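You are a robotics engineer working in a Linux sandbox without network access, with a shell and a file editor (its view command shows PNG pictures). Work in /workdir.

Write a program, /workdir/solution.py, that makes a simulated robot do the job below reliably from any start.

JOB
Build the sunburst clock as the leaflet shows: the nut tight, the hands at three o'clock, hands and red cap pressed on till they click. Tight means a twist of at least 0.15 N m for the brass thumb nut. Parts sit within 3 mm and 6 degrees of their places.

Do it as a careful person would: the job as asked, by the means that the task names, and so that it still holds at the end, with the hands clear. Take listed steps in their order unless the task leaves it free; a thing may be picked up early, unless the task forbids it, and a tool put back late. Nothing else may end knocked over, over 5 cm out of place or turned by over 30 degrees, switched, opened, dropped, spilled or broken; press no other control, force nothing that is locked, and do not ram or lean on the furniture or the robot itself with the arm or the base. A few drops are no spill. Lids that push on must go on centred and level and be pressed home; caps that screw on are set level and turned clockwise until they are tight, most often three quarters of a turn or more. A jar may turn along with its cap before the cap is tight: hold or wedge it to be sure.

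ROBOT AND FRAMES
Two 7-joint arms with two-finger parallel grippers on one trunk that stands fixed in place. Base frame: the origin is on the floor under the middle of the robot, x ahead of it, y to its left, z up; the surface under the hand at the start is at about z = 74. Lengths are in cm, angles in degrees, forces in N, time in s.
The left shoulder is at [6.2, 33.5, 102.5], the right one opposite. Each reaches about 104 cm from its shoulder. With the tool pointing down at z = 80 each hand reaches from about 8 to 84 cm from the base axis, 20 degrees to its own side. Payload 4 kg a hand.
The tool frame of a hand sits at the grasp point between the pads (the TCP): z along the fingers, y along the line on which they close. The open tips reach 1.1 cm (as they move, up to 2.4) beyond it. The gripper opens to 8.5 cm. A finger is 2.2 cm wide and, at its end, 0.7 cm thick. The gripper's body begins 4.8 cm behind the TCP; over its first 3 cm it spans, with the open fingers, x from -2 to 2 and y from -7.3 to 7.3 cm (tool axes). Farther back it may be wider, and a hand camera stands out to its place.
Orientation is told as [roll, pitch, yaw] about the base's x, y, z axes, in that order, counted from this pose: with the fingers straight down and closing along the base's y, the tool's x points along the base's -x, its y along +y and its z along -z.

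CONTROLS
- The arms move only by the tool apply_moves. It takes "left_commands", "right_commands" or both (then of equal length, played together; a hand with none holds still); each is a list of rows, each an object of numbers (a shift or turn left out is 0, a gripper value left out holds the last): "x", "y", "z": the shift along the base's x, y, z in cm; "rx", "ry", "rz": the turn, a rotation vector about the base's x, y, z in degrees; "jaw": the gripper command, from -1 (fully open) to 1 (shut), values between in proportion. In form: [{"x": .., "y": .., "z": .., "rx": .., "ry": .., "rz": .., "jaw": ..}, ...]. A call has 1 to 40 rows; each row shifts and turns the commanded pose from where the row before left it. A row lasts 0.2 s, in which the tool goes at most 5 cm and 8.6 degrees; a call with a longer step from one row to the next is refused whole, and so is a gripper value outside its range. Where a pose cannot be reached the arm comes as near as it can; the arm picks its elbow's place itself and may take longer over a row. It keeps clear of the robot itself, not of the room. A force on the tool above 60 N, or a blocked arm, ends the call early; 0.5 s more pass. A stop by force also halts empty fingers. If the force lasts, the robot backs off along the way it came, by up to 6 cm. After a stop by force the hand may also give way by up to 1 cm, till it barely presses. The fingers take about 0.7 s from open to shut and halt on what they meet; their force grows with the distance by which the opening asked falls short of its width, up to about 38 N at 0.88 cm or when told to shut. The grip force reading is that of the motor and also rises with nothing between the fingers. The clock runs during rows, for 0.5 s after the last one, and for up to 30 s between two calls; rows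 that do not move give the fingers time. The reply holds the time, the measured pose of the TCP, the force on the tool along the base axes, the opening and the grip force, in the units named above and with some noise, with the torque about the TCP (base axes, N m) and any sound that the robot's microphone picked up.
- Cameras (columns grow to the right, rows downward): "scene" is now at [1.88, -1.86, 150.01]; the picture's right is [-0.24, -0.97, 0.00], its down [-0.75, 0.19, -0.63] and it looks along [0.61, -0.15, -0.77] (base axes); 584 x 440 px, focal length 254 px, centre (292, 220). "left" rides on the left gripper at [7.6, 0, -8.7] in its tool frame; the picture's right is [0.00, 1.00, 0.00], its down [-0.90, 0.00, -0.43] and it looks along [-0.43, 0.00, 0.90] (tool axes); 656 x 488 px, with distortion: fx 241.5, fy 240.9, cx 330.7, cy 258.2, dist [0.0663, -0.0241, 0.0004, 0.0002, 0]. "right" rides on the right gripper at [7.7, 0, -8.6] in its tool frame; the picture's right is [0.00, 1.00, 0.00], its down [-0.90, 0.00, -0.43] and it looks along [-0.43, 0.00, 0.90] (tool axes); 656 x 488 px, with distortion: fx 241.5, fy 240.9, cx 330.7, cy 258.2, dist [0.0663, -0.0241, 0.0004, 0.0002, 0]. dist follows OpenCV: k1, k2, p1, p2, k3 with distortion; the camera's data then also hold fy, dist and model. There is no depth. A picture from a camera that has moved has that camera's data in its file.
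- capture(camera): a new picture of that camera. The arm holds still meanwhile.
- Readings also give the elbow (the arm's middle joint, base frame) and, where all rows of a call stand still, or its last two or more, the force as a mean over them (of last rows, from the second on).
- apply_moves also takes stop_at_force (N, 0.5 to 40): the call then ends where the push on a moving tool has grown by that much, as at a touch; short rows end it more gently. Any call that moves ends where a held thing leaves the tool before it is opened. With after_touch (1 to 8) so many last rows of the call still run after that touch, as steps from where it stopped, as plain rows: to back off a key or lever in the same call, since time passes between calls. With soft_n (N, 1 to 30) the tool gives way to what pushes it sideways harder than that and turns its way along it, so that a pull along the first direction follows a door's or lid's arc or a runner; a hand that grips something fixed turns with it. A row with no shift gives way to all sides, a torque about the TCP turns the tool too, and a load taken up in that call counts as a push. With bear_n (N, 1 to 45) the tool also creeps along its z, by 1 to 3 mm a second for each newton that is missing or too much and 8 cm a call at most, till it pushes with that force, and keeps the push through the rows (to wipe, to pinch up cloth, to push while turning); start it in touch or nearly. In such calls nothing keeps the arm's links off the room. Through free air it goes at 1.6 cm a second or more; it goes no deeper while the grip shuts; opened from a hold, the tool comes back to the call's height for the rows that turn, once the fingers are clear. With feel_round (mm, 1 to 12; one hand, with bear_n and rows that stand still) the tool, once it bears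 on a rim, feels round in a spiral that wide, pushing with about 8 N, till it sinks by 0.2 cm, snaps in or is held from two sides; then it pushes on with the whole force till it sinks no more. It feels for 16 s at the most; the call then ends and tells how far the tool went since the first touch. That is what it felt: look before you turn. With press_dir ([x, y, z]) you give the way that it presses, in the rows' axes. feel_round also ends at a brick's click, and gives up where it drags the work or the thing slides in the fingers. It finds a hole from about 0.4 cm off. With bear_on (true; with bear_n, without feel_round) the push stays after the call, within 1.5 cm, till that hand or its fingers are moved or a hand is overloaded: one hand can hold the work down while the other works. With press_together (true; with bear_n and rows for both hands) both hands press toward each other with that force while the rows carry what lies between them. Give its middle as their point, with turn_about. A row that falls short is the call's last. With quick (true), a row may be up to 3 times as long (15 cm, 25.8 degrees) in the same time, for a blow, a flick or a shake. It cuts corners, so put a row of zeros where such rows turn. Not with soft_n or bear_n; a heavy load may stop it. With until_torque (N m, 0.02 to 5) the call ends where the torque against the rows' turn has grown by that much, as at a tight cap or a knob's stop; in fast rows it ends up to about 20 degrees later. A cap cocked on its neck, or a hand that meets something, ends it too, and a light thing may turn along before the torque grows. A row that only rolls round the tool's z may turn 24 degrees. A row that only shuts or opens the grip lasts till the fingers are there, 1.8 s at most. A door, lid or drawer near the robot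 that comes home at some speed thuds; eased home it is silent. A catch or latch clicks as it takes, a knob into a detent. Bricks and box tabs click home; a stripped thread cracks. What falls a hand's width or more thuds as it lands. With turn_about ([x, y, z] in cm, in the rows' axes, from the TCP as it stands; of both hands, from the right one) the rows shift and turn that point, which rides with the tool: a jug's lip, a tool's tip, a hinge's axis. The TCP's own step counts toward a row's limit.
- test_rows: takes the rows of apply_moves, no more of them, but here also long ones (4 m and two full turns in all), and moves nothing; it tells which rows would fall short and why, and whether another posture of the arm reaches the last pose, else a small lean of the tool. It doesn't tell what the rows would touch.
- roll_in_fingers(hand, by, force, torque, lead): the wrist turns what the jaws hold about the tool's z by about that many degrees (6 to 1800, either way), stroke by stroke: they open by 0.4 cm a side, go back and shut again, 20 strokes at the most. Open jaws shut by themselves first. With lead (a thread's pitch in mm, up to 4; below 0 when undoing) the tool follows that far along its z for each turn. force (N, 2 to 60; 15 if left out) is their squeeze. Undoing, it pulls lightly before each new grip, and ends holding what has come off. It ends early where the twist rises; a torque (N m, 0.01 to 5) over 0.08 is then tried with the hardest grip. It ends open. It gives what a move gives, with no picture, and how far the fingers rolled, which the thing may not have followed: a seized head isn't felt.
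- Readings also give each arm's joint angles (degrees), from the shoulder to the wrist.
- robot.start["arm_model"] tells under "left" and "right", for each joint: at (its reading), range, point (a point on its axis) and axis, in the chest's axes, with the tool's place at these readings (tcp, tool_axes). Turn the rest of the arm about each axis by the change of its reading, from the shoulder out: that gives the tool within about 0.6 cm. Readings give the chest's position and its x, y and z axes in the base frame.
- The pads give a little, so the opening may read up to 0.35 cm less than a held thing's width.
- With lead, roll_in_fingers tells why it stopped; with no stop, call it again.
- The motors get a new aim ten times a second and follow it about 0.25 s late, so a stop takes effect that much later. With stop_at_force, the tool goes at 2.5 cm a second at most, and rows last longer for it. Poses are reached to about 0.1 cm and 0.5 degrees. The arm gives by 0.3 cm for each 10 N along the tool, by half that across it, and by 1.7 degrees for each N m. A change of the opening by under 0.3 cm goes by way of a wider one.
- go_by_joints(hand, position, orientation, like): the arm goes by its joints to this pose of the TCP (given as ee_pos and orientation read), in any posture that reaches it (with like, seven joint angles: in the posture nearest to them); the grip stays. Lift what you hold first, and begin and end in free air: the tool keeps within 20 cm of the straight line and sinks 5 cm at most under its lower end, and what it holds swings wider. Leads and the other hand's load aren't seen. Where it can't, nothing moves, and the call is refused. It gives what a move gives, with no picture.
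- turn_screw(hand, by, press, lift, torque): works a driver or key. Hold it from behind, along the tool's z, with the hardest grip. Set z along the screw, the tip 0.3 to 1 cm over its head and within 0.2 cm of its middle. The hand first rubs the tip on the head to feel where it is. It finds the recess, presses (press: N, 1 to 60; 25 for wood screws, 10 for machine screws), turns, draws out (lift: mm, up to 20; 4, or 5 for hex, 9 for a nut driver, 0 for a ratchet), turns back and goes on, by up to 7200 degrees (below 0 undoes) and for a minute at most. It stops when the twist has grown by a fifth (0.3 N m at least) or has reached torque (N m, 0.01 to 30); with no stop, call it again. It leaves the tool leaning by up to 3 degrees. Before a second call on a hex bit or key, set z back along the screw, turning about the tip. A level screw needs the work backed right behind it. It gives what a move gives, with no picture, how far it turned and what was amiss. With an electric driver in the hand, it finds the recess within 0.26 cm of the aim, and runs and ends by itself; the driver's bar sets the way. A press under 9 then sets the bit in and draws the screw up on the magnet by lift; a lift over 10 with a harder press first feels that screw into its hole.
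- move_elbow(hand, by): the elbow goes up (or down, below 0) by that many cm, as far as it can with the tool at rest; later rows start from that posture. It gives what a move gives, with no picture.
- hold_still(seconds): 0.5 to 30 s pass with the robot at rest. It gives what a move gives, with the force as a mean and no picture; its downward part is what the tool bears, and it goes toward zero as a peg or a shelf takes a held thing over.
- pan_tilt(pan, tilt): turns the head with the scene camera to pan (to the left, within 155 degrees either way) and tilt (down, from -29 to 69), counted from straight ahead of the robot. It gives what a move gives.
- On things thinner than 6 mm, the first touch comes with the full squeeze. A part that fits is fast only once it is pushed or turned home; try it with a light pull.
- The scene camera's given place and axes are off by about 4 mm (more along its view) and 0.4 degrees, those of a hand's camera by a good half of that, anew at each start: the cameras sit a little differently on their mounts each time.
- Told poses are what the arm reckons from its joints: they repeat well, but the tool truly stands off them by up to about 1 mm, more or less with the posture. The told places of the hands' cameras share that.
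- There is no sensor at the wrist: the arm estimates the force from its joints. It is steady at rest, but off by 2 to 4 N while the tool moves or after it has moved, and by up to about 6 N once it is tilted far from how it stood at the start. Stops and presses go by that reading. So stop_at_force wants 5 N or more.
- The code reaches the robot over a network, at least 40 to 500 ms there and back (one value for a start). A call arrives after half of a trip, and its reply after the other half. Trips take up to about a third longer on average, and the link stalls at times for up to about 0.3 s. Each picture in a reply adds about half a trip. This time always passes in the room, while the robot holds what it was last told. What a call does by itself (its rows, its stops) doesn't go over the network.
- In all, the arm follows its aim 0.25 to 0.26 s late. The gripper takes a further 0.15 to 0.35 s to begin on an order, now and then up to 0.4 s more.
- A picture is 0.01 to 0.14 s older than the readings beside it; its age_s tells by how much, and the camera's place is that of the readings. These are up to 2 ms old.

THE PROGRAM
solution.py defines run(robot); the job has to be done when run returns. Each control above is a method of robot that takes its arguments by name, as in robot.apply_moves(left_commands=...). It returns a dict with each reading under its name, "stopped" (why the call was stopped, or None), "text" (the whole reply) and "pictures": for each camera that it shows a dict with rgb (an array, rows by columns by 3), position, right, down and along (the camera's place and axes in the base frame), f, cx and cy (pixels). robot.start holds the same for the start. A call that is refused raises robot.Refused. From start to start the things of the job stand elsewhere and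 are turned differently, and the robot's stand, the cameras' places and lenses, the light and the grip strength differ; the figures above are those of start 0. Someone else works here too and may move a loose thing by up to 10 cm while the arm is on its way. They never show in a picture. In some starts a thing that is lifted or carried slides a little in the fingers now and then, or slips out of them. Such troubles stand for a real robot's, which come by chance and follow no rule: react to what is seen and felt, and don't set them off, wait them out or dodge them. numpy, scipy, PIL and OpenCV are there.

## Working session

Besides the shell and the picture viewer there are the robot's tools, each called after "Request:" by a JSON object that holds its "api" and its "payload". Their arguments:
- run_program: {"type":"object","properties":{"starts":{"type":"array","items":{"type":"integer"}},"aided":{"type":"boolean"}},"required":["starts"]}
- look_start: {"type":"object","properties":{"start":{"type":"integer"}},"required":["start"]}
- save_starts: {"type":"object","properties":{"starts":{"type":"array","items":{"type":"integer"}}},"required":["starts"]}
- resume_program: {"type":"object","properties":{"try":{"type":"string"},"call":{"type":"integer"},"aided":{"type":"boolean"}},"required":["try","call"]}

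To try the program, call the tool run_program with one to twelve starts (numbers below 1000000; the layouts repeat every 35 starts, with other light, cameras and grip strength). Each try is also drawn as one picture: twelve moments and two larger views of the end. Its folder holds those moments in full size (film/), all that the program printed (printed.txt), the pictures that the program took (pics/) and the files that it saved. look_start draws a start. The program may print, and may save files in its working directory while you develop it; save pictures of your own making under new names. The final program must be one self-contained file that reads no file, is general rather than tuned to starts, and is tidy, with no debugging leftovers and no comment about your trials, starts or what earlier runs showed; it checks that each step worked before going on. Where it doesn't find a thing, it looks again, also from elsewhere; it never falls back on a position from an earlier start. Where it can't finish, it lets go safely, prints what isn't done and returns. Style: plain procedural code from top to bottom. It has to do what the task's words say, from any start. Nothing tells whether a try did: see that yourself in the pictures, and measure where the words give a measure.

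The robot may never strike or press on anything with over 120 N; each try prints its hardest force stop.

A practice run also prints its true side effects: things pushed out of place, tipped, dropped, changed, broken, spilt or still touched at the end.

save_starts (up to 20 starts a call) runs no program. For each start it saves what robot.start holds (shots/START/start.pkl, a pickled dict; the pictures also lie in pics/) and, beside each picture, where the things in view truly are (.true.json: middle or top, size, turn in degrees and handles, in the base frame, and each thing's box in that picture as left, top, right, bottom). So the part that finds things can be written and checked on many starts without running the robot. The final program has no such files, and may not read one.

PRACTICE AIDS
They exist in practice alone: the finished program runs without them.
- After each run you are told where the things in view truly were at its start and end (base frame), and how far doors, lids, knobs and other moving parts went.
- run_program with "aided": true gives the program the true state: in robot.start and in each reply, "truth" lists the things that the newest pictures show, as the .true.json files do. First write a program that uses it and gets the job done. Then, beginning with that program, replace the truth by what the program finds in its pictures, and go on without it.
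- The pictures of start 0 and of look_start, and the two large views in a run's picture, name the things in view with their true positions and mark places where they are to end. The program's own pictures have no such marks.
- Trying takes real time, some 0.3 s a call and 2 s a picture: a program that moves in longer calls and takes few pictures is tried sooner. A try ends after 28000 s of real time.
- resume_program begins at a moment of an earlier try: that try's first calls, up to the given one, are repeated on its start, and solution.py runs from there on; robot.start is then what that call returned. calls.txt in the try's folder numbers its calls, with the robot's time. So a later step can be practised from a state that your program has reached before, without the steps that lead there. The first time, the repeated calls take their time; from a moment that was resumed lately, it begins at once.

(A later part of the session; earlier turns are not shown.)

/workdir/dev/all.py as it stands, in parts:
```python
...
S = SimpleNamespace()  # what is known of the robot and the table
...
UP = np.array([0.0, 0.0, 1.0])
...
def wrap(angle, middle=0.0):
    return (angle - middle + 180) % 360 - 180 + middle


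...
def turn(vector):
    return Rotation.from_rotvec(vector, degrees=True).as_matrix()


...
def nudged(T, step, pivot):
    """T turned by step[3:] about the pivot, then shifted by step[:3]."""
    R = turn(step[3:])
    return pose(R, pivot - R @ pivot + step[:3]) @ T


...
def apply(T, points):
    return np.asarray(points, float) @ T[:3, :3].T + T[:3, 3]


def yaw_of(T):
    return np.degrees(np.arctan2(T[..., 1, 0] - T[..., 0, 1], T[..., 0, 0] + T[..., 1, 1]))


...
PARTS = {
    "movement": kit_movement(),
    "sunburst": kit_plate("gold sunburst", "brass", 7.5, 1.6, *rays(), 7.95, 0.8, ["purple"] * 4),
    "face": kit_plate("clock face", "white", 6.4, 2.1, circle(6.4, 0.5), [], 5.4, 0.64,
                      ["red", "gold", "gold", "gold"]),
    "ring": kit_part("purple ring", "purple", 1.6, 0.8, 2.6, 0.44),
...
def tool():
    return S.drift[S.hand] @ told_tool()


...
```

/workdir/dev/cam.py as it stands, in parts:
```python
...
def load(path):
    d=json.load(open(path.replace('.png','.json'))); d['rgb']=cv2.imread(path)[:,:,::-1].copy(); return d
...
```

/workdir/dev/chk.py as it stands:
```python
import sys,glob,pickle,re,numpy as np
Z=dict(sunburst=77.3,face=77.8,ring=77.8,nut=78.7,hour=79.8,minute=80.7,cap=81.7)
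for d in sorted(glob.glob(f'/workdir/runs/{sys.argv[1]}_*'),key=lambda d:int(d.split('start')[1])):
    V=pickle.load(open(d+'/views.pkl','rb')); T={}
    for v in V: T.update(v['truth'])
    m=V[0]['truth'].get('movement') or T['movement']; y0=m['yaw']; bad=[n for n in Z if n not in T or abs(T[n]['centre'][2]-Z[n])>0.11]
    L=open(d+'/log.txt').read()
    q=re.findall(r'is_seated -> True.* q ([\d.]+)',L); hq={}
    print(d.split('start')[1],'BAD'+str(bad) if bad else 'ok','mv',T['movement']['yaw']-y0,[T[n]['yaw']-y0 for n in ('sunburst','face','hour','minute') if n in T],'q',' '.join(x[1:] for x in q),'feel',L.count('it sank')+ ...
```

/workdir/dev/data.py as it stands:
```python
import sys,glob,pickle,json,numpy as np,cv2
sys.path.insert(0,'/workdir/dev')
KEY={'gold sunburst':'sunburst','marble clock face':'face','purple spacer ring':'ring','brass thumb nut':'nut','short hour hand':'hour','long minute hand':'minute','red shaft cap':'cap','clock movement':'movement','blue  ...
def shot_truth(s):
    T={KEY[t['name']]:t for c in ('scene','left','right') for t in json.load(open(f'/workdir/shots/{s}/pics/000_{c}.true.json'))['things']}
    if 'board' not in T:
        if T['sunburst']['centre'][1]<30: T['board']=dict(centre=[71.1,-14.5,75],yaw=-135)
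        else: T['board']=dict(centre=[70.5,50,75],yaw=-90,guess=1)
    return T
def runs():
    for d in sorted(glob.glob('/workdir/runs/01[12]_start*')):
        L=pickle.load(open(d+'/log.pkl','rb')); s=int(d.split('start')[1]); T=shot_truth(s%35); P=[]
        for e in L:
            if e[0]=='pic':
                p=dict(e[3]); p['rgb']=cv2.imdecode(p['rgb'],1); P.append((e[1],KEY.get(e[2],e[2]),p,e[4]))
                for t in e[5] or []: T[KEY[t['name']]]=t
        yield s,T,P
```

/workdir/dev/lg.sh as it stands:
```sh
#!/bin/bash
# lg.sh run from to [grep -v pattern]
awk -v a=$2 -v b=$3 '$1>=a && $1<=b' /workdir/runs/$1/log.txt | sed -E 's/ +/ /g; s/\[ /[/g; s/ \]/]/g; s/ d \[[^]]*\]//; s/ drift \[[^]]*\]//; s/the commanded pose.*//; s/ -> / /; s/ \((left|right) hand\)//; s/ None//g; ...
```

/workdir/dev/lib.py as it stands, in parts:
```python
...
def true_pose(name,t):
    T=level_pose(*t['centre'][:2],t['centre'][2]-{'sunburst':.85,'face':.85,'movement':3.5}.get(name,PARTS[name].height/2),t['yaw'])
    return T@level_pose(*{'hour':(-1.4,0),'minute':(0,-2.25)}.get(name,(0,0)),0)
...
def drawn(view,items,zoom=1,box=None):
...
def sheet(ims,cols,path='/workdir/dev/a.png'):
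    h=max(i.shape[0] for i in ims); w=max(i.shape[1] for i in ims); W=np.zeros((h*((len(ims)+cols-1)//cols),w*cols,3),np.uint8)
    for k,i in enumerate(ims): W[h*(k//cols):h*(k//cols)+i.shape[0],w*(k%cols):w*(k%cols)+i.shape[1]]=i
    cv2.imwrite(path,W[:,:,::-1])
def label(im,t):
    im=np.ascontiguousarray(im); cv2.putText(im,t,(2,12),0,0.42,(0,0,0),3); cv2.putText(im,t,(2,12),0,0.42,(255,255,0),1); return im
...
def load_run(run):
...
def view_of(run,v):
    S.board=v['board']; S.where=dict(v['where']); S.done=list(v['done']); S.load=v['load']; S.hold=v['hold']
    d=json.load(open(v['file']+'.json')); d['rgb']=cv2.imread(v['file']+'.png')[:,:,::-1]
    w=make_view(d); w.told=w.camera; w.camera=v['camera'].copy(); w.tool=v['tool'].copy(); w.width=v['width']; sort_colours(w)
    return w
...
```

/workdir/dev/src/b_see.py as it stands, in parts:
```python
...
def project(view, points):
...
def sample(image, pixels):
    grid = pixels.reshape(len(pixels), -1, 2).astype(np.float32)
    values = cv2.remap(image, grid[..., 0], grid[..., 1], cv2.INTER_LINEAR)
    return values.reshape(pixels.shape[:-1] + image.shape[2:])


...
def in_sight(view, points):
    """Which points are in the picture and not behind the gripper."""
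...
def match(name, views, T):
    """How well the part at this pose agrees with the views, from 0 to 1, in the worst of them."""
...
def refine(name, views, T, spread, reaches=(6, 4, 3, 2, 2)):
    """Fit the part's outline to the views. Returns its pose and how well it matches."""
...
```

Request:
{"api": "run_program", "payload": {"starts": [215,216,217,218,219,220,221,222,223,224,225,226], "aided": true}}

```text
start 215: the program ran to its end; ended at 672 s after 238 calls; force stops 0; side effects: none; picture: runs/036_start215/film.png
truly, at the start (base frame, cm): gold sunburst middle [62.9, 68.2, 75.7], turned -71.0 degrees; marble clock face middle [75.1, 1.0, 75.7], turned 0.0 degrees; purple spacer ring middle [55.1, 3.4, 75.2], turned 65.0 degrees; brass thumb nut middle [65.0, -1.7, 75.2], turned -166.0 degrees; short hour hand middle [50.8, 25.7, 75.2], turned 89.0 degrees; long minute hand middle [49.6, 16.6, 75.2], turned 1.0 degrees; red shaft cap middle [60.5, 9.1, 75.4], turned -14.0 degrees; blue project board middle [65.5, 40.0, 75.0], turned -90.0 degrees; clock movement middle [67.5, 40.0, 78.3], turned -90.0 degrees
truly, at the end (base frame, cm): gold sunburst middle [67.5, 40.0, 77.3], turned -94.0 degrees; marble clock face middle [67.5, 40.0, 77.8], turned -94.0 degrees; purple spacer ring middle [67.5, 40.0, 77.8], turned 61.0 degrees; brass thumb nut middle [67.5, 40.0, 78.7], turned 177.0 degrees; short hour hand middle [67.4, 38.6, 79.8], turned -92.0 degrees; long minute hand middle [69.7, 39.9, 80.7], turned -93.0 degrees; red shaft cap middle [67.5, 40.0, 81.7], turned -17.0 degrees; blue project board middle [65.5, 40.0, 75.0], turned -90.0 degrees; clock leaflet middle [97.6, 48.3, 87.3], turned -83.0 degrees
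done ['sunburst', 'face', 'ring', 'nut', 'hour', 'minute', 'cap'] t 672 cpu 44 calls 238

start 216: the program ran to its end; ended at 1686 s after 704 calls; force stops 0; side effects: none; picture: runs/036_start216/film.png
truly, at the start (base frame, cm): gold sunburst middle [82.7, 2.4, 75.7], turned 55.0 degrees; marble clock face middle [57.6, -34.2, 75.7], turned -152.0 degrees; purple spacer ring middle [58.6, -50.8, 75.1], turned 61.0 degrees; brass thumb nut middle [40.3, -40.5, 75.2], turned 85.0 degrees; short hour hand middle [55.6, -19.7, 75.2], turned -162.0 degrees; long minute hand middle [47.7, -20.6, 75.2], turned -40.0 degrees; red shaft cap middle [42.8, -26.5, 75.4], turned 78.0 degrees; blue project board middle [71.1, -14.5, 75.0], turned -135.0 degrees; clock movement middle [72.5, -15.9, 78.3], turned -135.0 degrees; clock leaflet middle [88.5, -39.9, 87.3], turned -135.0 degrees
truly, at the end (base frame, cm): gold sunburst middle [72.5, -16.0, 77.3], turned -137.0 degrees; marble clock face middle [72.5, -15.9, 77.8], turned -137.0 degrees; purple spacer ring middle [72.5, -16.0, 77.8], turned 31.0 degrees; brass thumb nut middle [72.5, -16.0, 78.7], turned 71.0 degrees; short hour hand middle [71.5, -16.9, 79.8], turned -136.0 degrees; long minute hand middle [74.0, -17.6, 80.7], turned -136.0 degrees; red shaft cap middle [72.5, -16.0, 81.7], turned 77.0 degrees; clock movement middle [72.5, -16.0, 78.3], turned -135.0 degrees; blue project board middle [71.1, -14.5, 75.0], turned -135.0 degrees; clock leaflet middle [88.5, -39.9, 87.3], turned -135.0 degrees
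done ['sunburst', 'face', 'ring', 'nut', 'hour', 'minute', 'cap'] t 1686 cpu 107 calls 704
104 254 MOVED ring [58.6, -50.8, 75.1] call 101 -> [56.6, -57.7, 74.4] 0
104 254 TROUBLE the purple ring is no longer where it was
192 611 TROUBLE the hour hand is not in the fingers as it should be
237 710 TROUBLE the hour hand is not to be found
281 802 TROUBLE the hour hand is not to be found

start 217: the program ran to its end; ended at 839 s after 264 calls; force stops 0; side effects: none; picture: runs/036_start217/film.png
truly, at the start (base frame, cm): gold sunburst middle [85.7, -1.6, 75.7], turned -15.0 degrees; marble clock face middle [63.3, -31.5, 75.7], turned -161.0 degrees; purple spacer ring middle [49.1, -34.7, 75.2], turned 160.0 degrees; brass thumb nut middle [43.8, -42.1, 75.2], turned -156.0 degrees; short hour hand middle [54.2, -15.6, 75.2], turned 100.0 degrees; long minute hand middle [49.4, -25.0, 75.2], turned -156.0 degrees; red shaft cap middle [38.7, -33.0, 75.4], turned 104.0 degrees; blue project board middle [71.1, -14.5, 75.0], turned -135.0 degrees; clock movement middle [72.5, -15.9, 78.3], turned -135.0 degrees
truly, at the end (base frame, cm): gold sunburst middle [72.5, -15.9, 77.3], turned -137.0 degrees; marble clock face middle [72.5, -16.0, 77.8], turned -137.0 degrees; purple spacer ring middle [72.5, -15.9, 77.8], turned 157.0 degrees; brass thumb nut middle [72.5, -16.0, 78.7], turned -173.0 degrees; short hour hand middle [71.5, -16.9, 79.8], turned -137.0 degrees; long minute hand middle [74.0, -17.6, 80.7], turned -136.0 degrees; red shaft cap middle [72.5, -16.0, 81.7], turned 103.0 degrees; clock movement middle [72.5, -16.0, 78.3], turned -135.0 degrees; blue project board middle [71.1, -14.5, 75.0], turned -135.0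 degrees; clock leaflet middle [99.6, -28.8, 87.3], turned -130.0 degrees
done ['sunburst', 'face', 'ring', 'nut', 'hour', 'minute', 'cap'] t 838 cpu 45 calls 264
54 147 MOVED sunburst [85.7, -1.6, 75.7] call 51 -> [79.6, -1.5, 75.7] 0
54 147 TROUBLE the gold sunburst is no longer where it was

start 218: the program ran to its end; ended at 736 s after 271 calls; force stops 0; side effects: none; picture: runs/036_start218/film.png
truly, at the start (base frame, cm): gold sunburst middle [94.3, 7.5, 75.7], turned 38.0 degrees; marble clock face middle [56.8, -47.5, 75.7], turned -83.0 degrees; purple spacer ring middle [45.5, -19.4, 75.2], turned 39.0 degrees; brass thumb nut middle [43.9, -37.1, 75.2], turned 117.0 degrees; short hour hand middle [54.4, -10.1, 75.2], turned 57.0 degrees; long minute hand middle [55.7, -23.6, 75.2], turned -67.0 degrees; red shaft cap middle [46.6, -27.0, 75.4], turned 96.0 degrees; blue project board middle [71.1, -14.5, 75.0], turned -135.0 degrees; clock movement middle [72.5, -15.9, 78.3], turned -135.0 degrees
truly, at the end (base frame, cm): gold sunburst middle [72.5, -15.9, 77.3], turned -137.0 degrees; marble clock face middle [72.5, -15.9, 77.8], turned -137.0 degrees; purple spacer ring middle [72.5, -15.9, 77.8], turned 25.0 degrees; brass thumb nut middle [72.5, -15.9, 78.7], turned 104.0 degrees; short hour hand middle [71.5, -16.9, 79.8], turned -138.0 degrees; long minute hand middle [74.1, -17.6, 80.7], turned -136.0 degrees; red shaft cap middle [72.5, -15.9, 81.7], turned 94.0 degrees; clock movement middle [72.5, -15.9, 78.3], turned -135.0 degrees; blue project board middle [71.1, -14.5, 75.0], turned -135.0 degrees; clock leaflet middle [99.5, -31.7, 87.3], turned -144.0 degrees
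done ['sunburst', 'face', 'ring', 'nut', 'hour', 'minute', 'cap'] t 736 cpu 49 calls 271
209 621 MOVED minute [55.7, -23.6, 75.2] call 206 -> [60.7, -25.5, 75.2] 0
209 621 TROUBLE the minute hand is no longer where it was

start 219: the program ran to its end; ended at 765 s after 276 calls; force stops 0; side effects: none; picture: runs/036_start219/film.png
truly, at the start (base frame, cm): gold sunburst middle [95.0, 10.2, 75.7], turned 130.0 degrees; marble clock face middle [60.6, -40.2, 75.7], turned 132.0 degrees; purple spacer ring middle [45.5, -30.6, 75.2], turned -90.0 degrees; brass thumb nut middle [52.0, -33.7, 75.2], turned -89.0 degrees; short hour hand middle [57.4, -21.1, 75.2], turned -95.0 degrees; long minute hand middle [47.3, -18.6, 75.2], turned -109.0 degrees; red shaft cap middle [41.8, -23.4, 75.4], turned 6.0 degrees; blue project board middle [71.1, -14.5, 75.0], turned -135.0 degrees; clock movement middle [72.5, -15.9, 78.3], turned -135.0 degrees
truly, at the end (base frame, cm): gold sunburst middle [72.5, -16.0, 77.3], turned -136.0 degrees; marble clock face middle [72.5, -16.0, 77.8], turned -136.0 degrees; purple spacer ring middle [72.5, -15.9, 77.8], turned -95.0 degrees; brass thumb nut middle [72.5, -16.0, 78.7], turned -107.0 degrees; short hour hand middle [71.5, -16.9, 79.8], turned -136.0 degrees; long minute hand middle [74.1, -17.6, 80.7], turned -136.0 degrees; red shaft cap middle [72.5, -16.0, 81.7], turned 5.0 degrees; clock movement middle [72.5, -16.0, 78.3], turned -135.0 degrees; blue project board middle [71.1, -14.5, 75.0], turned -135.0 degrees; clock leaflet middle [94.0, -32.0, 87.3], turned -136.0 degrees
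done ['sunburst', 'face', 'ring', 'nut', 'hour', 'minute', 'cap'] t 765 cpu 55 calls 276

start 220: the program ran to its end; ended at 707 s after 270 calls; force stops 0; side effects: none; picture: runs/036_start220/film.png
truly, at the start (base frame, cm): gold sunburst middle [90.0, 0.9, 75.7], turned -133.0 degrees; marble clock face middle [60.7, -38.9, 75.7], turned -52.0 degrees; purple spacer ring middle [58.5, -22.5, 75.2], turned -34.0 degrees; brass thumb nut middle [47.3, -41.5, 75.2], turned 158.0 degrees; short hour hand middle [43.8, -20.9, 75.2], turned -138.0 degrees; long minute hand middle [47.5, -27.1, 75.2], turned -135.0 degrees; red shaft cap middle [47.2, -33.1, 75.4], turned 5.0 degrees
truly, at the end (base frame, cm): gold sunburst middle [72.6, -15.9, 77.3], turned -139.0 degrees; marble clock face middle [72.5, -15.9, 77.8], turned -135.0 degrees; purple spacer ring middle [72.5, -15.9, 77.8], turned -32.0 degrees; brass thumb nut middle [72.5, -15.9, 78.7], turned 146.0 degrees; short hour hand middle [71.5, -16.9, 79.8], turned -136.0 degrees; long minute hand middle [74.1, -17.5, 80.7], turned -135.0 degrees; red shaft cap middle [72.5, -15.9, 81.7], turned 5.0 degrees; clock movement middle [72.5, -15.9, 78.3], turned -135.0 degrees; blue project board middle [71.1, -14.5, 75.0], turned -135.0 degrees; clock leaflet middle [88.7, -42.1, 87.3], turned -130.0 degrees
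done ['sunburst', 'face', 'ring', 'nut', 'hour', 'minute', 'cap'] t 707 cpu 47 calls 270
89 204 is_seated -> False [ 72.51 -15.9 77.86] yaw -138.1 tilt 0.2 | true [72.5, -15.9, 77.8] -139.0 0 err [ 0

start 221: the program ran to its end; ended at 748 s after 276 calls; force stops 0; side effects: none; picture: runs/036_start221/film.png
truly, at the start (base frame, cm): gold sunburst middle [64.0, 69.9, 75.7], turned 142.0 degrees; marble clock face middle [77.4, 14.9, 75.7], turned 78.0 degrees; purple spacer ring middle [74.0, 40.3, 75.2], turned 176.0 degrees; brass thumb nut middle [63.1, 10.5, 75.2], turned 110.0 degrees; short hour hand middle [57.6, 35.6, 75.2], turned 139.0 degrees; long minute hand middle [50.9, 20.0, 75.2], turned 17.0 degrees; red shaft cap middle [58.4, 9.5, 75.4], turned -102.0 degrees; blue project board middle [65.5, 45.0, 75.0], turned -90.0 degrees; clock movement middle [67.5, 45.0, 78.3], turned -90.0 degrees
truly, at the end (base frame, cm): gold sunburst middle [67.5, 45.0, 77.3], turned -91.0 degrees; marble clock face middle [67.5, 45.0, 77.8], turned -91.0 degrees; purple spacer ring middle [67.5, 45.0, 77.8], turned 176.0 degrees; brass thumb nut middle [67.4, 45.0, 78.7], turned 94.0 degrees; short hour hand middle [67.4, 43.6, 79.8], turned -90.0 degrees; long minute hand middle [69.7, 45.0, 80.7], turned -90.0 degrees; red shaft cap middle [67.4, 45.0, 81.7], turned -103.0 degrees; blue project board middle [65.5, 45.0, 75.0], turned -90.0 degrees; clock leaflet middle [95.1, 52.5, 87.3], turned -95.0 degrees
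done ['sunburst', 'face', 'ring', 'nut', 'hour', 'minute', 'cap'] t 748 cpu 45 calls 276

start 222: the program ran to its end; ended at 806 s after 311 calls; force stops 0; side effects: none; picture: runs/036_start222/film.png
truly, at the start (base frame, cm): gold sunburst middle [92.8, 6.1, 75.7], turned 24.0 degrees; marble clock face middle [66.7, -30.8, 75.7], turned -47.0 degrees; purple spacer ring middle [58.5, -13.2, 75.2], turned 68.0 degrees; brass thumb nut middle [54.0, -37.3, 75.2], turned -129.0 degrees; short hour hand middle [61.8, -19.3, 75.2], turned -86.0 degrees; long minute hand middle [48.1, -27.4, 75.2], turned 176.0 degrees; red shaft cap middle [43.6, -25.0, 75.4], turned 124.0 degrees; clock movement middle [72.5, -15.9, 78.3], turned -135.0 degrees; blue project board middle [71.1, -14.5, 75.0], turned -135.0 degrees
truly, at the end (base frame, cm): gold sunburst middle [72.4, -16.0, 77.3], turned -136.0 degrees; marble clock face middle [72.4, -16.0, 77.8], turned -136.0 degrees; purple spacer ring middle [72.4, -16.0, 77.8], turned 65.0 degrees; brass thumb nut middle [72.5, -16.0, 78.7], turned -150.0 degrees; short hour hand middle [71.5, -16.9, 79.8], turned -136.0 degrees; long minute hand middle [74.0, -17.6, 80.7], turned -136.0 degrees; red shaft cap middle [72.5, -16.0, 81.7], turned 123.0 degrees; clock movement middle [72.5, -16.0, 78.3], turned -135.0 degrees; blue project board middle [71.1, -14.5, 75.0], turned -135.0 degrees; clock leaflet middle [98.0, -33.6, 87.3], turned -124.0 degrees
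done ['sunburst', 'face', 'ring', 'nut', 'hour', 'minute', 'cap'] t 806 cpu 55 calls 311

start 223: the program ran to its end; ended at 738 s after 261 calls; force stops 0; side effects: none; picture: runs/036_start223/film.png
truly, at the start (base frame, cm): gold sunburst middle [89.0, 10.0, 75.7], turned 172.0 degrees; marble clock face middle [59.2, -33.5, 75.7], turned -45.0 degrees; purple spacer ring middle [58.0, -49.8, 75.2], turned -107.0 degrees; brass thumb nut middle [42.6, -31.1, 75.2], turned 62.0 degrees; short hour hand middle [54.3, -11.7, 75.2], turned -11.0 degrees; long minute hand middle [45.5, -21.1, 75.2], turned 31.0 degrees; red shaft cap middle [34.0, -32.0, 75.4], turned -127.0 degrees; blue project board middle [71.1, -14.5, 75.0], turned -135.0 degrees; clock movement middle [72.5, -15.9, 78.3], turned -135.0 degrees
truly, at the end (base frame, cm): gold sunburst middle [72.5, -15.9, 77.3], turned -139.0 degrees; marble clock face middle [72.5, -15.9, 77.8], turned -139.0 degrees; purple spacer ring middle [72.5, -15.9, 77.8], turned -107.0 degrees; brass thumb nut middle [72.5, -16.0, 78.7], turned 48.0 degrees; short hour hand middle [71.4, -16.9, 79.8], turned -137.0 degrees; long minute hand middle [74.0, -17.6, 80.7], turned -136.0 degrees; red shaft cap middle [72.5, -16.0, 81.7], turned -126.0 degrees; clock movement middle [72.5, -16.0, 78.3], turned -135.0 degrees; blue project board middle [71.1, -14.5, 75.0], turned -135.0 degrees; clock leaflet middle [90.8, -41.5, 87.3], turned -135.0 degrees
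done ['sunburst', 'face', 'ring', 'nut', 'hour', 'minute', 'cap'] t 738 cpu 42 calls 261

start 224: the program ran to its end; ended at 684 s after 238 calls; force stops 0; side effects: none; picture: runs/036_start224/film.png
truly, at the start (base frame, cm): gold sunburst middle [63.2, 62.5, 75.7], turned -156.0 degrees; marble clock face middle [67.3, 21.3, 75.7], turned 46.0 degrees; purple spacer ring middle [49.9, -0.1, 75.2], turned -150.0 degrees; brass thumb nut middle [62.6, 6.5, 75.2], turned -40.0 degrees; short hour hand middle [46.6, 30.2, 75.2], turned 104.0 degrees; long minute hand middle [47.6, 17.4, 75.2], turned -29.0 degrees; red shaft cap middle [50.8, 9.0, 75.4], turned -95.0 degrees; clock movement middle [62.5, 40.0, 78.3], turned -90.0 degrees; blue project board middle [60.5, 40.0, 75.0], turned -90.0 degrees
truly, at the end (base frame, cm): gold sunburst middle [62.5, 40.1, 77.3], turned -93.0 degrees; marble clock face middle [62.5, 40.0, 77.8], turned -92.0 degrees; purple spacer ring middle [62.5, 40.0, 77.8], turned -152.0 degrees; brass thumb nut middle [62.5, 40.0, 78.7], turned -57.0 degrees; short hour hand middle [62.5, 38.6, 79.8], turned -90.0 degrees; long minute hand middle [64.7, 40.0, 80.7], turned -91.0 degrees; red shaft cap middle [62.5, 40.0, 81.7], turned -95.0 degrees; blue project board middle [60.5, 40.0, 75.0], turned -90.0 degrees; clock leaflet middle [93.2, 45.8, 87.3], turned -98.0 degrees
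done ['sunburst', 'face', 'ring', 'nut', 'hour', 'minute', 'cap'] t 684 cpu 41 calls 238

start 225: the program ran to its end; ended at 771 s after 265 calls; force stops 0; side effects: none; picture: runs/036_start225/film.png
truly, at the start (base frame, cm): gold sunburst middle [86.7, 3.1, 75.7], turned -8.0 degrees; marble clock face middle [60.8, -34.7, 75.7], turned -120.0 degrees; purple spacer ring middle [48.5, -20.8, 75.2], turned 61.0 degrees; brass thumb nut middle [46.8, -41.9, 75.2], turned -173.0 degrees; short hour hand middle [64.2, -17.0, 75.2], turned 51.0 degrees; long minute hand middle [50.0, -28.4, 75.2], turned -65.0 degrees; red shaft cap middle [38.5, -26.0, 75.4], turned -162.0 degrees
truly, at the end (base frame, cm): gold sunburst middle [72.5, -15.9, 77.3], turned -136.0 degrees; marble clock face middle [72.5, -15.9, 77.8], turned -136.0 degrees; purple spacer ring middle [72.4, -15.9, 77.8], turned 59.0 degrees; brass thumb nut middle [72.5, -16.0, 78.7], turned 173.0 degrees; short hour hand middle [71.5, -17.0, 79.8], turned -136.0 degrees; long minute hand middle [74.0, -17.6, 80.7], turned -136.0 degrees; red shaft cap middle [72.5, -16.0, 81.7], turned -162.0 degrees; clock movement middle [72.5, -16.0, 78.3], turned -135.0 degrees; blue project board middle [71.1, -14.5, 75.0], turned -135.0 degrees; clock leaflet middle [97.7, -33.9, 87.3], turned -134.0 degrees
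done ['sunburst', 'face', 'ring', 'nut', 'hour', 'minute', 'cap'] t 771 cpu 43 calls 265

start 226: the program ran to its end; ended at 754 s after 282 calls; force stops 0; side effects: none; picture: runs/036_start226/film.png
truly, at the start (base frame, cm): gold sunburst middle [66.0, 80.9, 75.7], turned -74.0 degrees; marble clock face middle [73.2, 36.0, 75.7], turned -135.0 degrees; purple spacer ring middle [70.0, 10.4, 75.2], turned 121.0 degrees; brass thumb nut middle [61.9, 15.3, 75.2], turned -172.0 degrees; short hour hand middle [55.4, 30.1, 75.2], turned -62.0 degrees; long minute hand middle [52.5, 19.0, 75.2], turned -108.0 degrees; red shaft cap middle [54.1, 11.3, 75.4], turned -105.0 degrees; blue project board middle [65.5, 50.0, 75.0], turned -90.0 degrees; clock movement middle [67.5, 50.0, 78.3], turned -90.0 degrees
truly, at the end (base frame, cm): gold sunburst middle [67.5, 50.0, 77.3], turned -93.0 degrees; marble clock face middle [67.5, 50.0, 77.8], turned -93.0 degrees; purple spacer ring middle [67.5, 49.9, 77.8], turned 102.0 degrees; brass thumb nut middle [67.5, 50.0, 78.7], turned 175.0 degrees; short hour hand middle [67.5, 48.6, 79.8], turned -92.0 degrees; long minute hand middle [69.8, 49.9, 80.7], turned -92.0 degrees; red shaft cap middle [67.5, 50.0, 81.7], turned -107.0 degrees; blue project board middle [65.5, 50.0, 75.0], turned -90.0 degrees; clock leaflet middle [97.4, 54.9, 87.3], turned -95.0 degrees
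done ['sunburst', 'face', 'ring', 'nut', 'hour', 'minute', 'cap'] t 754 cpu 50 calls 282
```

```bash
cd /workdir; python3 dev/chk.py 036; dev/lg.sh 036_start216 175 660 | cut -c1-170 | head -120
```

```text
215 ok mv 0.0 [-4.0, -4.0, -2.0, -3.0] q .76 .70 .76 .45 .70 .70 .91 .78 .68 .40 .48 feel 0 tw ['14']
216 ok mv 0.0 [-2.0, -2.0, -1.0, -1.0] q .78 .83 .80 .51 .60 .49 .88 .77 .82 .28 .37 feel 0 tw ['10']
217 ok mv 0.0 [-2.0, -2.0, -2.0, -1.0] q .76 .80 .82 .53 .58 .54 .89 .75 .76 .39 .37 feel 0 tw ['13']
218 ok mv 0.0 [-2.0, -2.0, -3.0, -1.0] q .78 .78 .79 .55 .62 .62 .90 .77 .77 .33 .41 feel 0 tw ['5']
219 ok mv 0.0 [-1.0, -1.0, -1.0, -1.0] q .78 .82 .81 .54 .51 .52 .89 .77 .83 .36 .35 feel 0 tw ['10']
220 ok mv 0.0 [-4.0, 0.0, -1.0, 0.0] q .79 .83 .83 .64 .64 .63 .88 .78 .82 .43 .44 feel 1 tw ['3']
221 ok mv 0.0 [-1.0, -1.0, 0.0, 0.0] q .77 .76 .80 .48 .67 .66 .89 .78 .77 .41 .47 feel 0 tw ['9']
222 ok mv 0.0 [-1.0, -1.0, -1.0, -1.0] q .77 .79 .82 .48 .64 .53 .89 .77 .78 .34 .40 feel 1 tw ['17']
223 ok mv 0.0 [-4.0, -4.0, -2.0, -1.0] q .77 .81 .81 .66 .57 .58 .91 .79 .82 .38 .42 feel 0 tw ['4']
224 ok mv 0.0 [-3.0, -2.0, 0.0, -1.0] q .77 .80 .78 .47 .69 .66 .92 .78 .78 .39 .47 feel 0 tw ['9']
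225 ok mv 0.0 [-1.0, -1.0, -1.0, -1.0] q .77 .82 .82 .52 .57 .59 .90 .77 .81 .36 .41 feel 0 tw ['3']
226 ok mv 0.0 [-3.0, -3.0, -2.0, -2.0] q .77 .82 .81 .48 .66 .68 .91 .77 .81 .38 .47 feel 0 tw ['8']
179 585 measure [55.56 -19.66 75.2] y-162.2 t0.0 | true [55.6, -19.7, 75.2] -162.0 0 err [-0.04 0.04 0.] q 0.80
179 585 plan right lean 0 roll 62 seat
184 596 take_hold w 1.6 q 0.85
185 596 check_load [55.53 -19.68 75.21] y-160.7 t0.0 | true [55.6, -19.7, 75.2] -162.0 0 err [-0.07 0.02 0.01] q 0.79 h [-0.05 0.02 2.66]
187 602 check_load [71.63 -17.09 82.65] y-121.9 t0.1 | true [71.4, -16.9, 82.7] -138.0 1 err [0.23 -0.19 -0.05] q 0.51 h [-0.04 0.02 2.66]
189 605 check_load [71.37 -16.88 82.61] y-137.2 t0.1 | true [71.2, -16.7, 82.6] -152.0 1 err [0.17 -0.18 0.01] q 0.49 h [-0.05 0.02 2.66]
191 611 lower gap -0.04 z 80.01
192 611 TROUBLE the hour hand is not in the fingers as it should be
192 611 recover
193 611 ~ apply row 6: force snap [72.45, -15.96, 82.02] F [-0.1, 1.5, 0.1] M [-0.39, -0.09, -0.06] w 1.6
193 614 lower gap 5.37 z 79.37
195 617 bring hour True
225 684 survey {'hour': [-0.0, 2.0]}
237 710 TROUBLE the hour hand is not to be found
237 710 recover
239 714 bring hour True
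263 762 survey {'hour': [-0.0, 2.0]}
281 802 TROUBLE the hour hand is not to be found
281 802 recover
283 806 bring hour True
307 854 survey {'hour': [-0.0, 2.0]}
337 918 survey {'hour': [-0.0, 2.0]}
343 931 TROUBLE the hour hand is not to be found
343 931 recover
345 935 bring hour True
369 982 survey {'hour': [-0.0, 2.0]}
375 997 measure [71.23 -16.57 79.85] y-152.0 t0.0 | true [71.2, -16.6, 79.8] -151.0 0 err [0.03 0.03 0.05] q 0.54
375 997 plan right lean 0 roll 58 seat
380 1009 take_hold w 1.57 q 0.48
381 1009 check_load [71.08 -16.81 79.81] y-158.2 t0.0 | true [71.2, -16.6, 79.8] -151.0 0 err [-0.12 -0.21 0.01] q 0.30 h [0.39 -0.05 2.66]
382 1009 ~ apply pop [72.36, -15.59, 82.74] F [0.2, -1.7, -0.2] M [-0.22, -0.05, -0.11] w 1.57
382 1013 lower gap 0.02 z 80.06
383 1013 check_load [71.49 -17.27 80.47] y-131.4 t0.1 | true [71.4, -16.7, 80.4] -131.0 0 err [0.09 -0.57 0.07] q 0.28 h [0.68 -0. 2.66]
385 1016 check_load [71.21 -16.69 80.47] y-148.6 t0.1 | true [71.4, -16.4, 80.4] -136.0 0 err [-0.19 -0.29 0.07] q 0.26 h [0.6 0. 2.66]
387 1019 check_load [71.53 -17.07 80.47] y-130.0 t0.3 | true [71.5, -16.6, 80.4] -123.0 0 err [0.03 -0.47 0.07] q 0.29 h [0.6 -0.03 2.66]
389 1022 ~ apply row 6: force snap [72.42, -15.76, 82.12] F [0.6, -2.3, 0.6] M [-0.48, 0.0, -0.08] w 1.57
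389 1024 lower gap 1.33 z 79.47
389 1024 press_home hour
397 1042 is_seated False [71.54 -16.9 79.79] y-130.3 t0.0 | true [71.6, -17.0, 79.8] -130.0 0 err [-0.06 0.1 -0.01] q 0.50
397 1042 bring hour True
427 1107 survey {'hour': [-2.0, 3.0]}
451 1156 survey {'hour': [-2.0, 3.0]}
457 1168 TROUBLE the hour hand is not to be found
457 1168 recover
459 1172 bring hour True
489 1235 survey {'hour': [-2.0, 3.0]}
501 1260 TROUBLE the hour hand is not to be found
501 1260 recover
503 1264 bring hour True
527 1311 survey {'hour': [-2.0, 3.0]}
557 1376 survey {'hour': [-2.0, 3.0]}
563 1388 TROUBLE the hour hand is not to be found
563 1388 recover
565 1392 bring hour True
589 1439 survey {'hour': [-2.0, 3.0]}
619 1503 survey {'hour': [-2.0, 3.0]}
625 1515 measure [71.53 -16.9 79.82] y-130.1 t0.0 | true [71.6, -17.0, 79.8] -130.0 0 err [-0.07 0.1 0.02] q 0.53
625 1515 plan right lean 0 roll 65 seat
630 1529 take_hold w 1.6 q 0.52
631 1529 check_load [71.5 -16.85 79.83] y-127.5 t0.1 | true [71.6, -17.0, 79.8] -130.0 0 err [-0.1 0.15 0.03] q 0.37 h [-0.07 0.11 2.62]
632 1529 ~ apply pop [72.54, -15.94, 82.63] F [-0.1, 2.4, -0.8] M [-0.4, 0.1, -0.11] w 1.6
632 1532 lower gap -0.02 z 80.03
633 1532 check_load [71.46 -16.85 80.43] y-137.8 t0.1 | true [71.5, -16.9, 80.4] -138.0 0 err [-0.04 0.05 0.03] q 0.42 h [0. 0.02 2.63]
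635 1534 ~ apply row 7: force snap [72.48, -15.86, 82.06] F [0.7, 0.6, 0.8] M [-0.27, 0.26, -0.07] w 1.6
635 1536 lower gap 1.30 z 79.45
635 1536 press_home hour
643 1554 is_seated True [71.41 -16.81 79.78] y-136.7 t0.0 | true [71.5, -16.9, 79.8] -137.0 0 err [-0.09 0.09 -0.02] q 0.60
643 1554 bring minute True
649 1567 measure [47.66 -20.54 75.2] y-39.8 t0.0 | true [47.7, -20.6, 75.2] -40.0 0 err [-0.04 0.06 0.] q 0.76
649 1567 plan right lean 0 roll 215 seat
654 1579 take_hold w 1.6 q 0.87
655 1579 check_load [47.63 -20.54 75.18] y-39.7 t0.0 | true [47.7, -20.6, 75.2] -40.0 0 err [-0.07 0.06 -0.02] q 0.73 h [0.01 0.01 2.58]
657 1586 check_load [74.3 -17.15 82.72] y-125.5 t0.2 | true [74.4, -17.3, 82.7] -125.0 2 err [-0.1 0.15 0.02] q 0.62 h [-0.04 -0.02 2.56]
659 1589 check_load [74. -17.49 82.6] y-136.0 t0.3 | true [74.1, -17.6, 82.6] -136.0 2 err [-0.1 0.11 -0.] q 0.56 h [-0.04 0. 2.55]
```

```bash
cd /workdir; cat dev/lib.py; ls runs/036_start216/pics | sed -n 1,200p | grep -E '^(18[5-9]|19[0-9]|20[0-5])' 
```

```text
import glob
_ns={}
src=''.join(open(f).read() for f in sorted(glob.glob('/workdir/dev/src/[a-y]_*.py')))
exec(compile(src,'/workdir/dev/all.py','exec'),globals()); open('/workdir/dev/all.py','w').write(src)
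from data import *
def true_pose(name,t):
    T=level_pose(*t['centre'][:2],t['centre'][2]-{'sunburst':.85,'face':.85,'movement':3.5}.get(name,PARTS[name].height/2),t['yaw'])
    return T@level_pose(*{'hour':(-1.4,0),'minute':(0,-2.25)}.get(name,(0,0)),0)
def board_pose(t):
    c=t['centre'][:2]
    if t['yaw']==-135: c=[71.086,-14.486]
    return level_pose(*c,74.8,t['yaw'])
def drawn(view,items,zoom=1,box=None):
    im=np.clip(view.rgb,0,255).astype(np.uint8)
    x0,y0,x1,y1=box or (0,0,im.shape[1],im.shape[0])
    im=cv2.warpAffine(im,np.array([[zoom,0,-x0*zoom],[0,zoom,-y0*zoom]],float),(int((x1-x0)*zoom),int((y1-y0)*zoom)),flags=cv2.INTER_CUBIC)
    for name,T in items:
        for v,P,n,g,w in edge_marks([view],PARTS[name].shapes,T,2):
            u=project(view,P)
            for a,b,ww in zip(u,u+n*g[:,None],w):
                cv2.circle(im,tuple(np.round((a-[x0,y0])*zoom).astype(int).tolist()),1 if zoom>1.5 else 0,(0,255,0) if ww>0.5 else (255,255,0) if ww>0.2 else (255,0,0),-1)
    return im[::-1,::-1]
def crop(view,name,T,size=200,half=None):
    u=project(view,apply(T,[0,0,0.4])); h=half or (PARTS[name].span+1)*view.focal[0]/np.linalg.norm(T[:3,3]-view.camera[:3,3])
    return cv2.resize(drawn(view,[(name,T)],size/(2*h),(u[0]-h,u[1]-h,u[0]+h,u[1]+h)),(size,size))
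def sheet(ims,cols,path='/workdir/dev/a.png'):
    h=max(i.shape[0] for i in ims); w=max(i.shape[1] for i in ims); W=np.zeros((h*((len(ims)+cols-1)//cols),w*cols,3),np.uint8)
    for k,i in enumerate(ims): W[h*(k//cols):h*(k//cols)+i.shape[0],w*(k%cols):w*(k%cols)+i.shape[1]]=i
    cv2.imwrite(path,W[:,:,::-1])
def label(im,t):
    im=np.ascontiguousarray(im); cv2.putText(im,t,(2,12),0,0.42,(0,0,0),3); cv2.putText(im,t,(2,12),0,0.42,(255,255,0),1); return im
import pickle, json
def load_run(run):
    V=pickle.load(open(f'/workdir/runs/{run}/views.pkl','rb'))
    calls=[l.split() for l in open(f'/workdir/runs/{run}/calls.txt')]
    caps=[int(c[0]) for c in calls if c[3]=='capture']
    files=sorted([f[:-5] for f in glob.glob(f'/workdir/runs/{run}/pics/*.json') if not f.endswith('.true.json') and '/000_' not in f],key=lambda f:int(f.split('/')[-1].split('_')[0]))
    assert len(caps)==len(files),(len(caps),len(files))
    m=dict(zip(caps,files))
    for v in V: v['file']=m[v['call']]
    return V
def view_of(run,v):
    S.board=v['board']; S.where=dict(v['where']); S.done=list(v['done']); S.load=v['load']; S.hold=v['hold']
    d=json.load(open(v['file']+'.json')); d['rgb']=cv2.imread(v['file']+'.png')[:,:,::-1]
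    w=make_view(d); w.told=w.camera; w.camera=v['camera'].copy(); w.tool=v['tool'].copy(); w.width=v['width']; sort_colours(w)
    return w
S.troubles=0
201_right.json
201_right.png
204_right.json
204_right.png
```

```bash
cd /workdir/dev; cat > t29.py <<'E'
from lib import *
run='036_start216'
V=load_run(run); ims=[]
for v in V:
    if v['call'] in (187,189,192,198,201,375,381,383):
        w=view_of(run,v); t=v['truth'].get('hour')
        if not t: continue
        T=true_pose('hour',t)
        u=project(w,apply(T,[1,0,0.4])); h=6*w.focal[0]/np.linalg.norm(T[:3,3]-w.camera[:3,3])
        im=drawn(w,[],330/(2*h),(u[0]-h,u[1]-h,u[0]+h,u[1]+h))
        ims.append(label(im,'%d true %s m %.2f'%(v['call'],t['yaw'],match('hour',[w],T))))
sheet(ims,4)
E
python3 t29.py
```

```text
(no output)
```

View /workdir/dev/a.png

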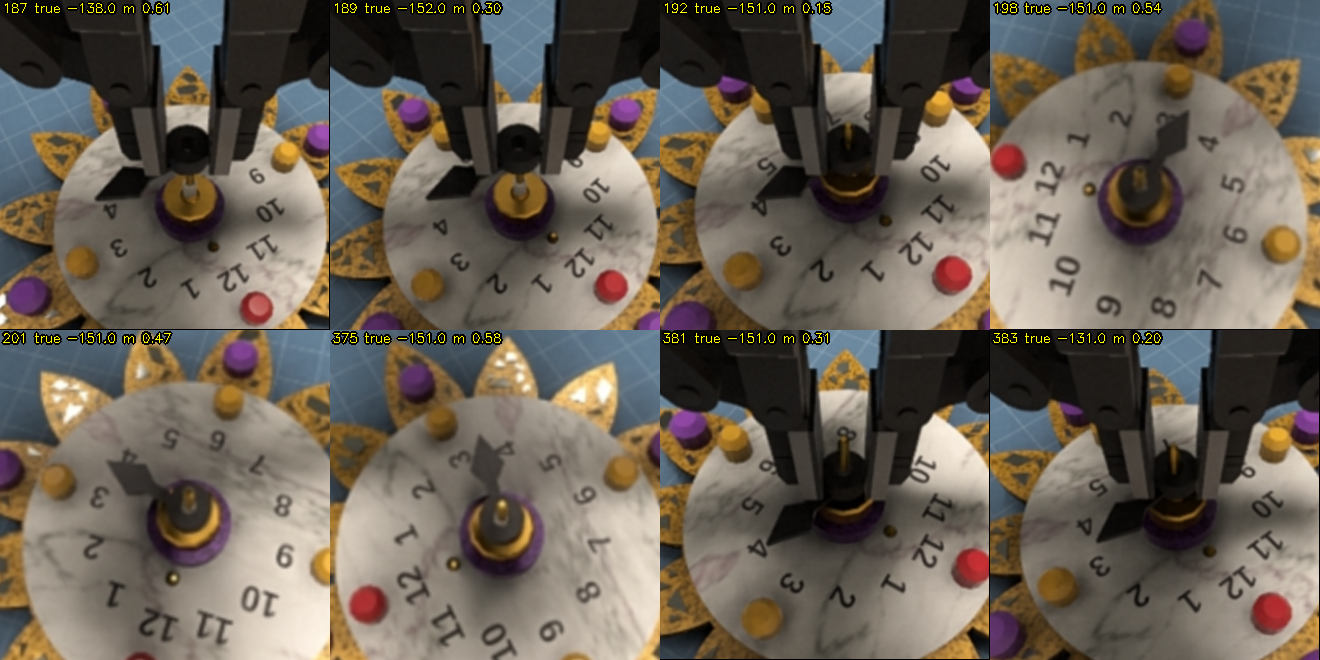

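```bash
cd /workdir/dev; ls ../runs | sed 's/_start.*//' | uniq -c | tr '\n' ' '; nproc; cat > t30.py <<'E'
from lib import *
import sys
from multiprocessing import Pool
def one(run):
    try: V=load_run(run)
    except Exception as e: return []
    out=[]
    for v in V:
        n=v['load']
        if n in ('hour','minute') and n in v['truth'] and v['truth'][n]['tilt']<5:
            w=view_of(run,v); part=PARTS[n]
            T0=w.tool@S.hold; pivot=apply(w.tool,min(apply(S.hold,part.handles),key=np.linalg.norm))
            fits=[refine(n,[w],nudged(T0,np.r_[0,0,0,a*T0[:3,2]],pivot),(0.3,0.3,0.03,0.01,0.01,10)) for a in range(-36,37,6)]
            rows=[]
            for T,q in fits:
                sp=apply(T,part.marks[0][2]); ar=apply(T,part.marks[1][2])
                s1,s2=in_sight(w,sp),in_sight(w,ar)
                d=sample(w.tones['dark'],project(w,sp)); g=sample(w.rgb,project(w,sp)).mean(1); ga=sample(w.rgb,project(w,ar)).mean(1)
                rows.append((wrap(yaw_of(T)-v['truth'][n]['yaw']),q,s1,d,g,s2,ga,sample(w.tones['dark'],project(w,ar))))
            ask=wrap(np.degrees(np.arctan2(*(S.hold[:3,:3]@turn(part.pointer*UP)[:,0])[1::-1])))
            out.append((run,v['call'],n,ask,T0[2,3],rows))
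    return out
runs=[d.split('/')[-1] for a in ('022','023','024','025','026','027','036') for d in sorted(glob.glob(f'/workdir/runs/{a}_*'))]
with Pool(8) as p: R=sum(p.map(one,runs),[])
pickle.dump(R,open('t30.pkl','wb')); print(len(R))
E
time OMP_NUM_THREADS=1 python3 t30.py
```

```text
      1 002       1 004       1 005       1 006       1 007       1 008       1 009       1 010       4 011       8 012       2 013       1 014       1 015       6 016       1 017       1 018       6 019       1 020       1 021       1 022       1 023       1 024      12 025      12 026       8 027      12 028       1 029       1 030       8 031       1 032       1 033       1 034       1 035      12 036 2
250
real	0m36.095s
user	1m10.425s
sys	0m0.496s
```

```bash
cd /workdir/dev; cat > t31.py <<'E'
import pickle,numpy as np
R=pickle.load(open('t30.pkl','rb'))
def dark(r):
    e,q,s1,d,g,s2,ga,da=r
    return (d*s1).sum()/max(s1.sum(),1)
def contrast(r):
    e,q,s1,d,g,s2,ga,da=r
    return (d*s1).sum()/max(s1.sum(),1)-(da*s2).sum()/max(s2.sum(),1)
ratings={'old':lambda r:r[1]*(0.3+r[2].mean()),'q':lambda r:r[1],'q*dark':lambda r:r[1]*(0.3+(r[3]*r[2]).mean()),
 'q*sqrt':lambda r:r[1]*(0.3+r[2].mean())**.5,'q*(1+vis)':lambda r:r[1]*(1+r[2].mean()),'q*(1+dv)':lambda r:r[1]*(1+(r[3]*r[2]).mean())}
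for k,f in ratings.items():
    E=np.array([max(r[5],key=f)[0] for r in R]); print(k,'rms %.2f'%np.sqrt((E**2).mean()),'>3:',(abs(E)>3).sum(),[(r[0][-8:],r[1],r[2][0],round(r[3]),round(e)) for r,e in zip(R,E) if abs(e)>3.5])
A=np.array([r[3] for r in R]); print(np.histogram(abs(A),[0,10,20,35,50,65,80,180]))
for r in R:
    if r[0].endswith('216') and r[1] in (187,189,192,381):
        print(r[1],round(r[3])); seen=set()
        for x in r[5]:
            if round(x[0]) in seen: continue
            seen.add(round(x[0])); print('   e %.0f q %.2f vis %.2f dark %.2f con %.2f grey %s'%(x[0],x[1],x[2].mean(),dark(x),contrast(x),(x[4]*x[2]).round()))
E
python3 t31.py
```

```text
old rms 7.51 >3: 10 [('_start11', 199, 'h', -90, -43), ('_start11', 201, 'h', -45, -55), ('_start18', 235, 'h', -105, -34), ('_start18', 237, 'h', -70, -79), ('start216', 187, 'h', 59, 16), ('start216', 189, 'h', 44, 15), ('start216', 192, 'h', 45, 31), ('start216', 381, 'h', 45, -7), ('start216', 385, 'h', 47, -13), ('start216', 387, 'h', 59, -7)]
q rms 6.09 >3: 7 [('_start11', 199, 'h', -90, 25), ('_start11', 201, 'h', -45, -7), ('_start18', 235, 'h', -105, 29), ('start216', 381, 'h', 45, -38), ('start216', 383, 'h', 52, -46), ('start216', 385, 'h', 47, -46), ('start216', 387, 'h', 59, -45)]
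q*dark rms 3.64 >3: 9 [('_start11', 199, 'h', -90, 25), ('_start11', 201, 'h', -45, -7), ('_start18', 235, 'h', -105, 29), ('start216', 187, 'h', 59, 16), ('start216', 189, 'h', 44, 15), ('start216', 192, 'h', 45, 31), ('start216', 381, 'h', 45, -7), ('start216', 385, 'h', 47, -13), ('start216', 387, 'h', 59, -7)]
q*sqrt rms 7.04 >3: 7 [('_start11', 199, 'h', -90, -43), ('_start11', 201, 'h', -45, -55), ('_start18', 235, 'h', -105, 29), ('_start18', 237, 'h', -70, -79), ('start216', 381, 'h', 45, -7), ('start216', 385, 'h', 47, -13), ('start216', 387, 'h', 59, -7)]
q*(1+vis) rms 7.04 >3: 7 [('_start11', 199, 'h', -90, -43), ('_start11', 201, 'h', -45, -55), ('_start18', 235, 'h', -105, 29), ('_start18', 237, 'h', -70, -79), ('start216', 381, 'h', 45, -7), ('start216', 385, 'h', 47, -13), ('start216', 387, 'h', 59, -7)]
q*(1+dv) rms 2.76 >3: 6 [('_start11', 199, 'h', -90, 25), ('_start11', 201, 'h', -45, -7), ('_start18', 235, 'h', -105, 29), ('start216', 381, 'h', 45, -7), ('start216', 385, 'h', 47, -13), ('start216', 387, 'h', 59, -7)]
(array([130,  17,  55,  20,  25,   1,   2]), array([  0,  10,  20,  35,  50,  65,  80, 180]))
187 59
   e -35 q 0.56 vis 0.00 dark 0.00 con -0.48 grey [0. 0. 0. 0. 0. 0. 0. 0.]
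   e -29 q 0.56 vis 0.00 dark 0.00 con -0.87 grey [0. 0. 0. 0. 0. 0. 0. 0.]
   e -22 q 0.55 vis 0.00 dark 0.00 con -1.00 grey [0. 0. 0. 0. 0. 0. 0. 0.]
   e -17 q 0.56 vis 0.00 dark 0.00 con -1.00 grey [0. 0. 0. 0. 0. 0. 0. 0.]
   e 1 q 0.74 vis 0.38 dark 1.00 con 0.43 grey [ 0.  0.  0.  0.  0. 12. 11. 11.]
   e 15 q 0.50 vis 0.62 dark 0.94 con 0.44 grey [ 0.  0.  0. 47. 33. 39. 81. 86.]
   e 16 q 0.50 vis 0.75 dark 0.95 con 0.41 grey [ 0.  0. 63. 51. 41. 52. 82. 86.]
   e 22 q 0.45 vis 0.75 dark 0.95 con 0.42 grey [ 0.  0. 49. 47. 58. 69. 78. 83.]
   e 33 q 0.36 vis 1.00 dark 0.38 con -0.11 grey [67. 65. 44. 35. 34. 57. 65. 78.]
189 44
   e -22 q 0.57 vis 0.00 dark 0.00 con -1.00 grey [0. 0. 0. 0. 0. 0. 0. 0.]
   e -11 q 0.57 vis 0.12 dark 0.47 con -0.35 grey [  0.   0.   0.   0.   0.   0.   0. 135.]
   e 0 q 0.76 vis 0.38 dark 1.00 con 0.41 grey [ 0.  0.  0.  0.  0. 12. 14. 14.]
   e 15 q 0.49 vis 0.75 dark 0.96 con 0.43 grey [ 0.  0. 62. 54. 39. 38. 71. 75.]
   e 19 q 0.45 vis 0.75 dark 0.98 con 0.46 grey [ 0.  0. 59. 58. 52. 55. 62. 75.]
   e 28 q 0.38 vis 0.88 dark 0.60 con 0.11 grey [ 0. 56. 36. 39. 45. 54. 60. 71.]
   e 37 q 0.36 vis 1.00 dark 0.28 con -0.26 grey [94. 93. 92. 70. 34. 27. 47. 54.]
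   e 54 q 0.34 vis 1.00 dark 0.20 con -0.45 grey [91. 50. 44. 77. 80. 48. 16. 16.]
   e 60 q 0.39 vis 1.00 dark 0.43 con -0.25 grey [97. 77. 57. 44. 48. 77. 12. 15.]
192 45
   e -23 q 0.24 vis 0.00 dark 0.00 con -0.92 grey [0. 0. 0. 0. 0. 0. 0. 0.]
   e -16 q 0.25 vis 0.00 dark 0.00 con -0.95 grey [0. 0. 0. 0. 0. 0. 0. 0.]
   e -7 q 0.24 vis 0.25 dark 1.00 con 0.06 grey [ 0.  0.  0.  0.  0.  0. 16. 36.]
   e 0 q 0.36 vis 0.38 dark 1.00 con 0.14 grey [ 0.  0.  0.  0.  0. 11. 14. 15.]
   e 11 q 0.22 vis 0.62 dark 0.99 con 0.25 grey [ 0.  0.  0. 15.  9. 15. 45. 73.]
   e 31 q 0.22 vis 1.00 dark 0.85 con 0.08 grey [ 9. 47. 12. 15. 45. 57. 68. 75.]
   e 41 q 0.17 vis 1.00 dark 0.75 con -0.04 grey [12. 54. 21. 10. 19. 36. 56. 65.]
   e 52 q 0.20 vis 1.00 dark 0.61 con -0.24 grey [15. 34. 25. 16. 15. 29. 43. 53.]
381 45
   e -38 q 0.34 vis 0.12 dark 0.84 con -0.14 grey [ 0.  0.  0.  0.  0.  0.  0. 85.]
   e -31 q 0.30 vis 0.38 dark 0.97 con -0.02 grey [ 0.  0.  0.  0.  0. 67. 70. 33.]
   e -22 q 0.24 vis 0.62 dark 0.98 con -0.01 grey [ 0.  0.  0.  8.  9. 49. 68. 73.]
   e -7 q 0.28 vis 0.88 dark 1.00 con 0.08 grey [ 0.  5. 10.  9. 10. 10. 12. 13.]
   e 0 q 0.21 vis 1.00 dark 1.00 con 0.08 grey [10. 20.  9.  9. 10. 14. 30. 66.]
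   e 16 q 0.22 vis 1.00 dark 0.97 con 0.07 grey [11.  5. 24. 34. 41. 58. 67. 72.]
   e 21 q 0.21 vis 1.00 dark 0.95 con 0.06 grey [13.  7. 19. 27. 44. 58. 67. 73.]
   e 40 q 0.22 vis 1.00 dark 0.78 con -0.12 grey [21. 13. 18. 26. 53. 65. 73. 75.]
```

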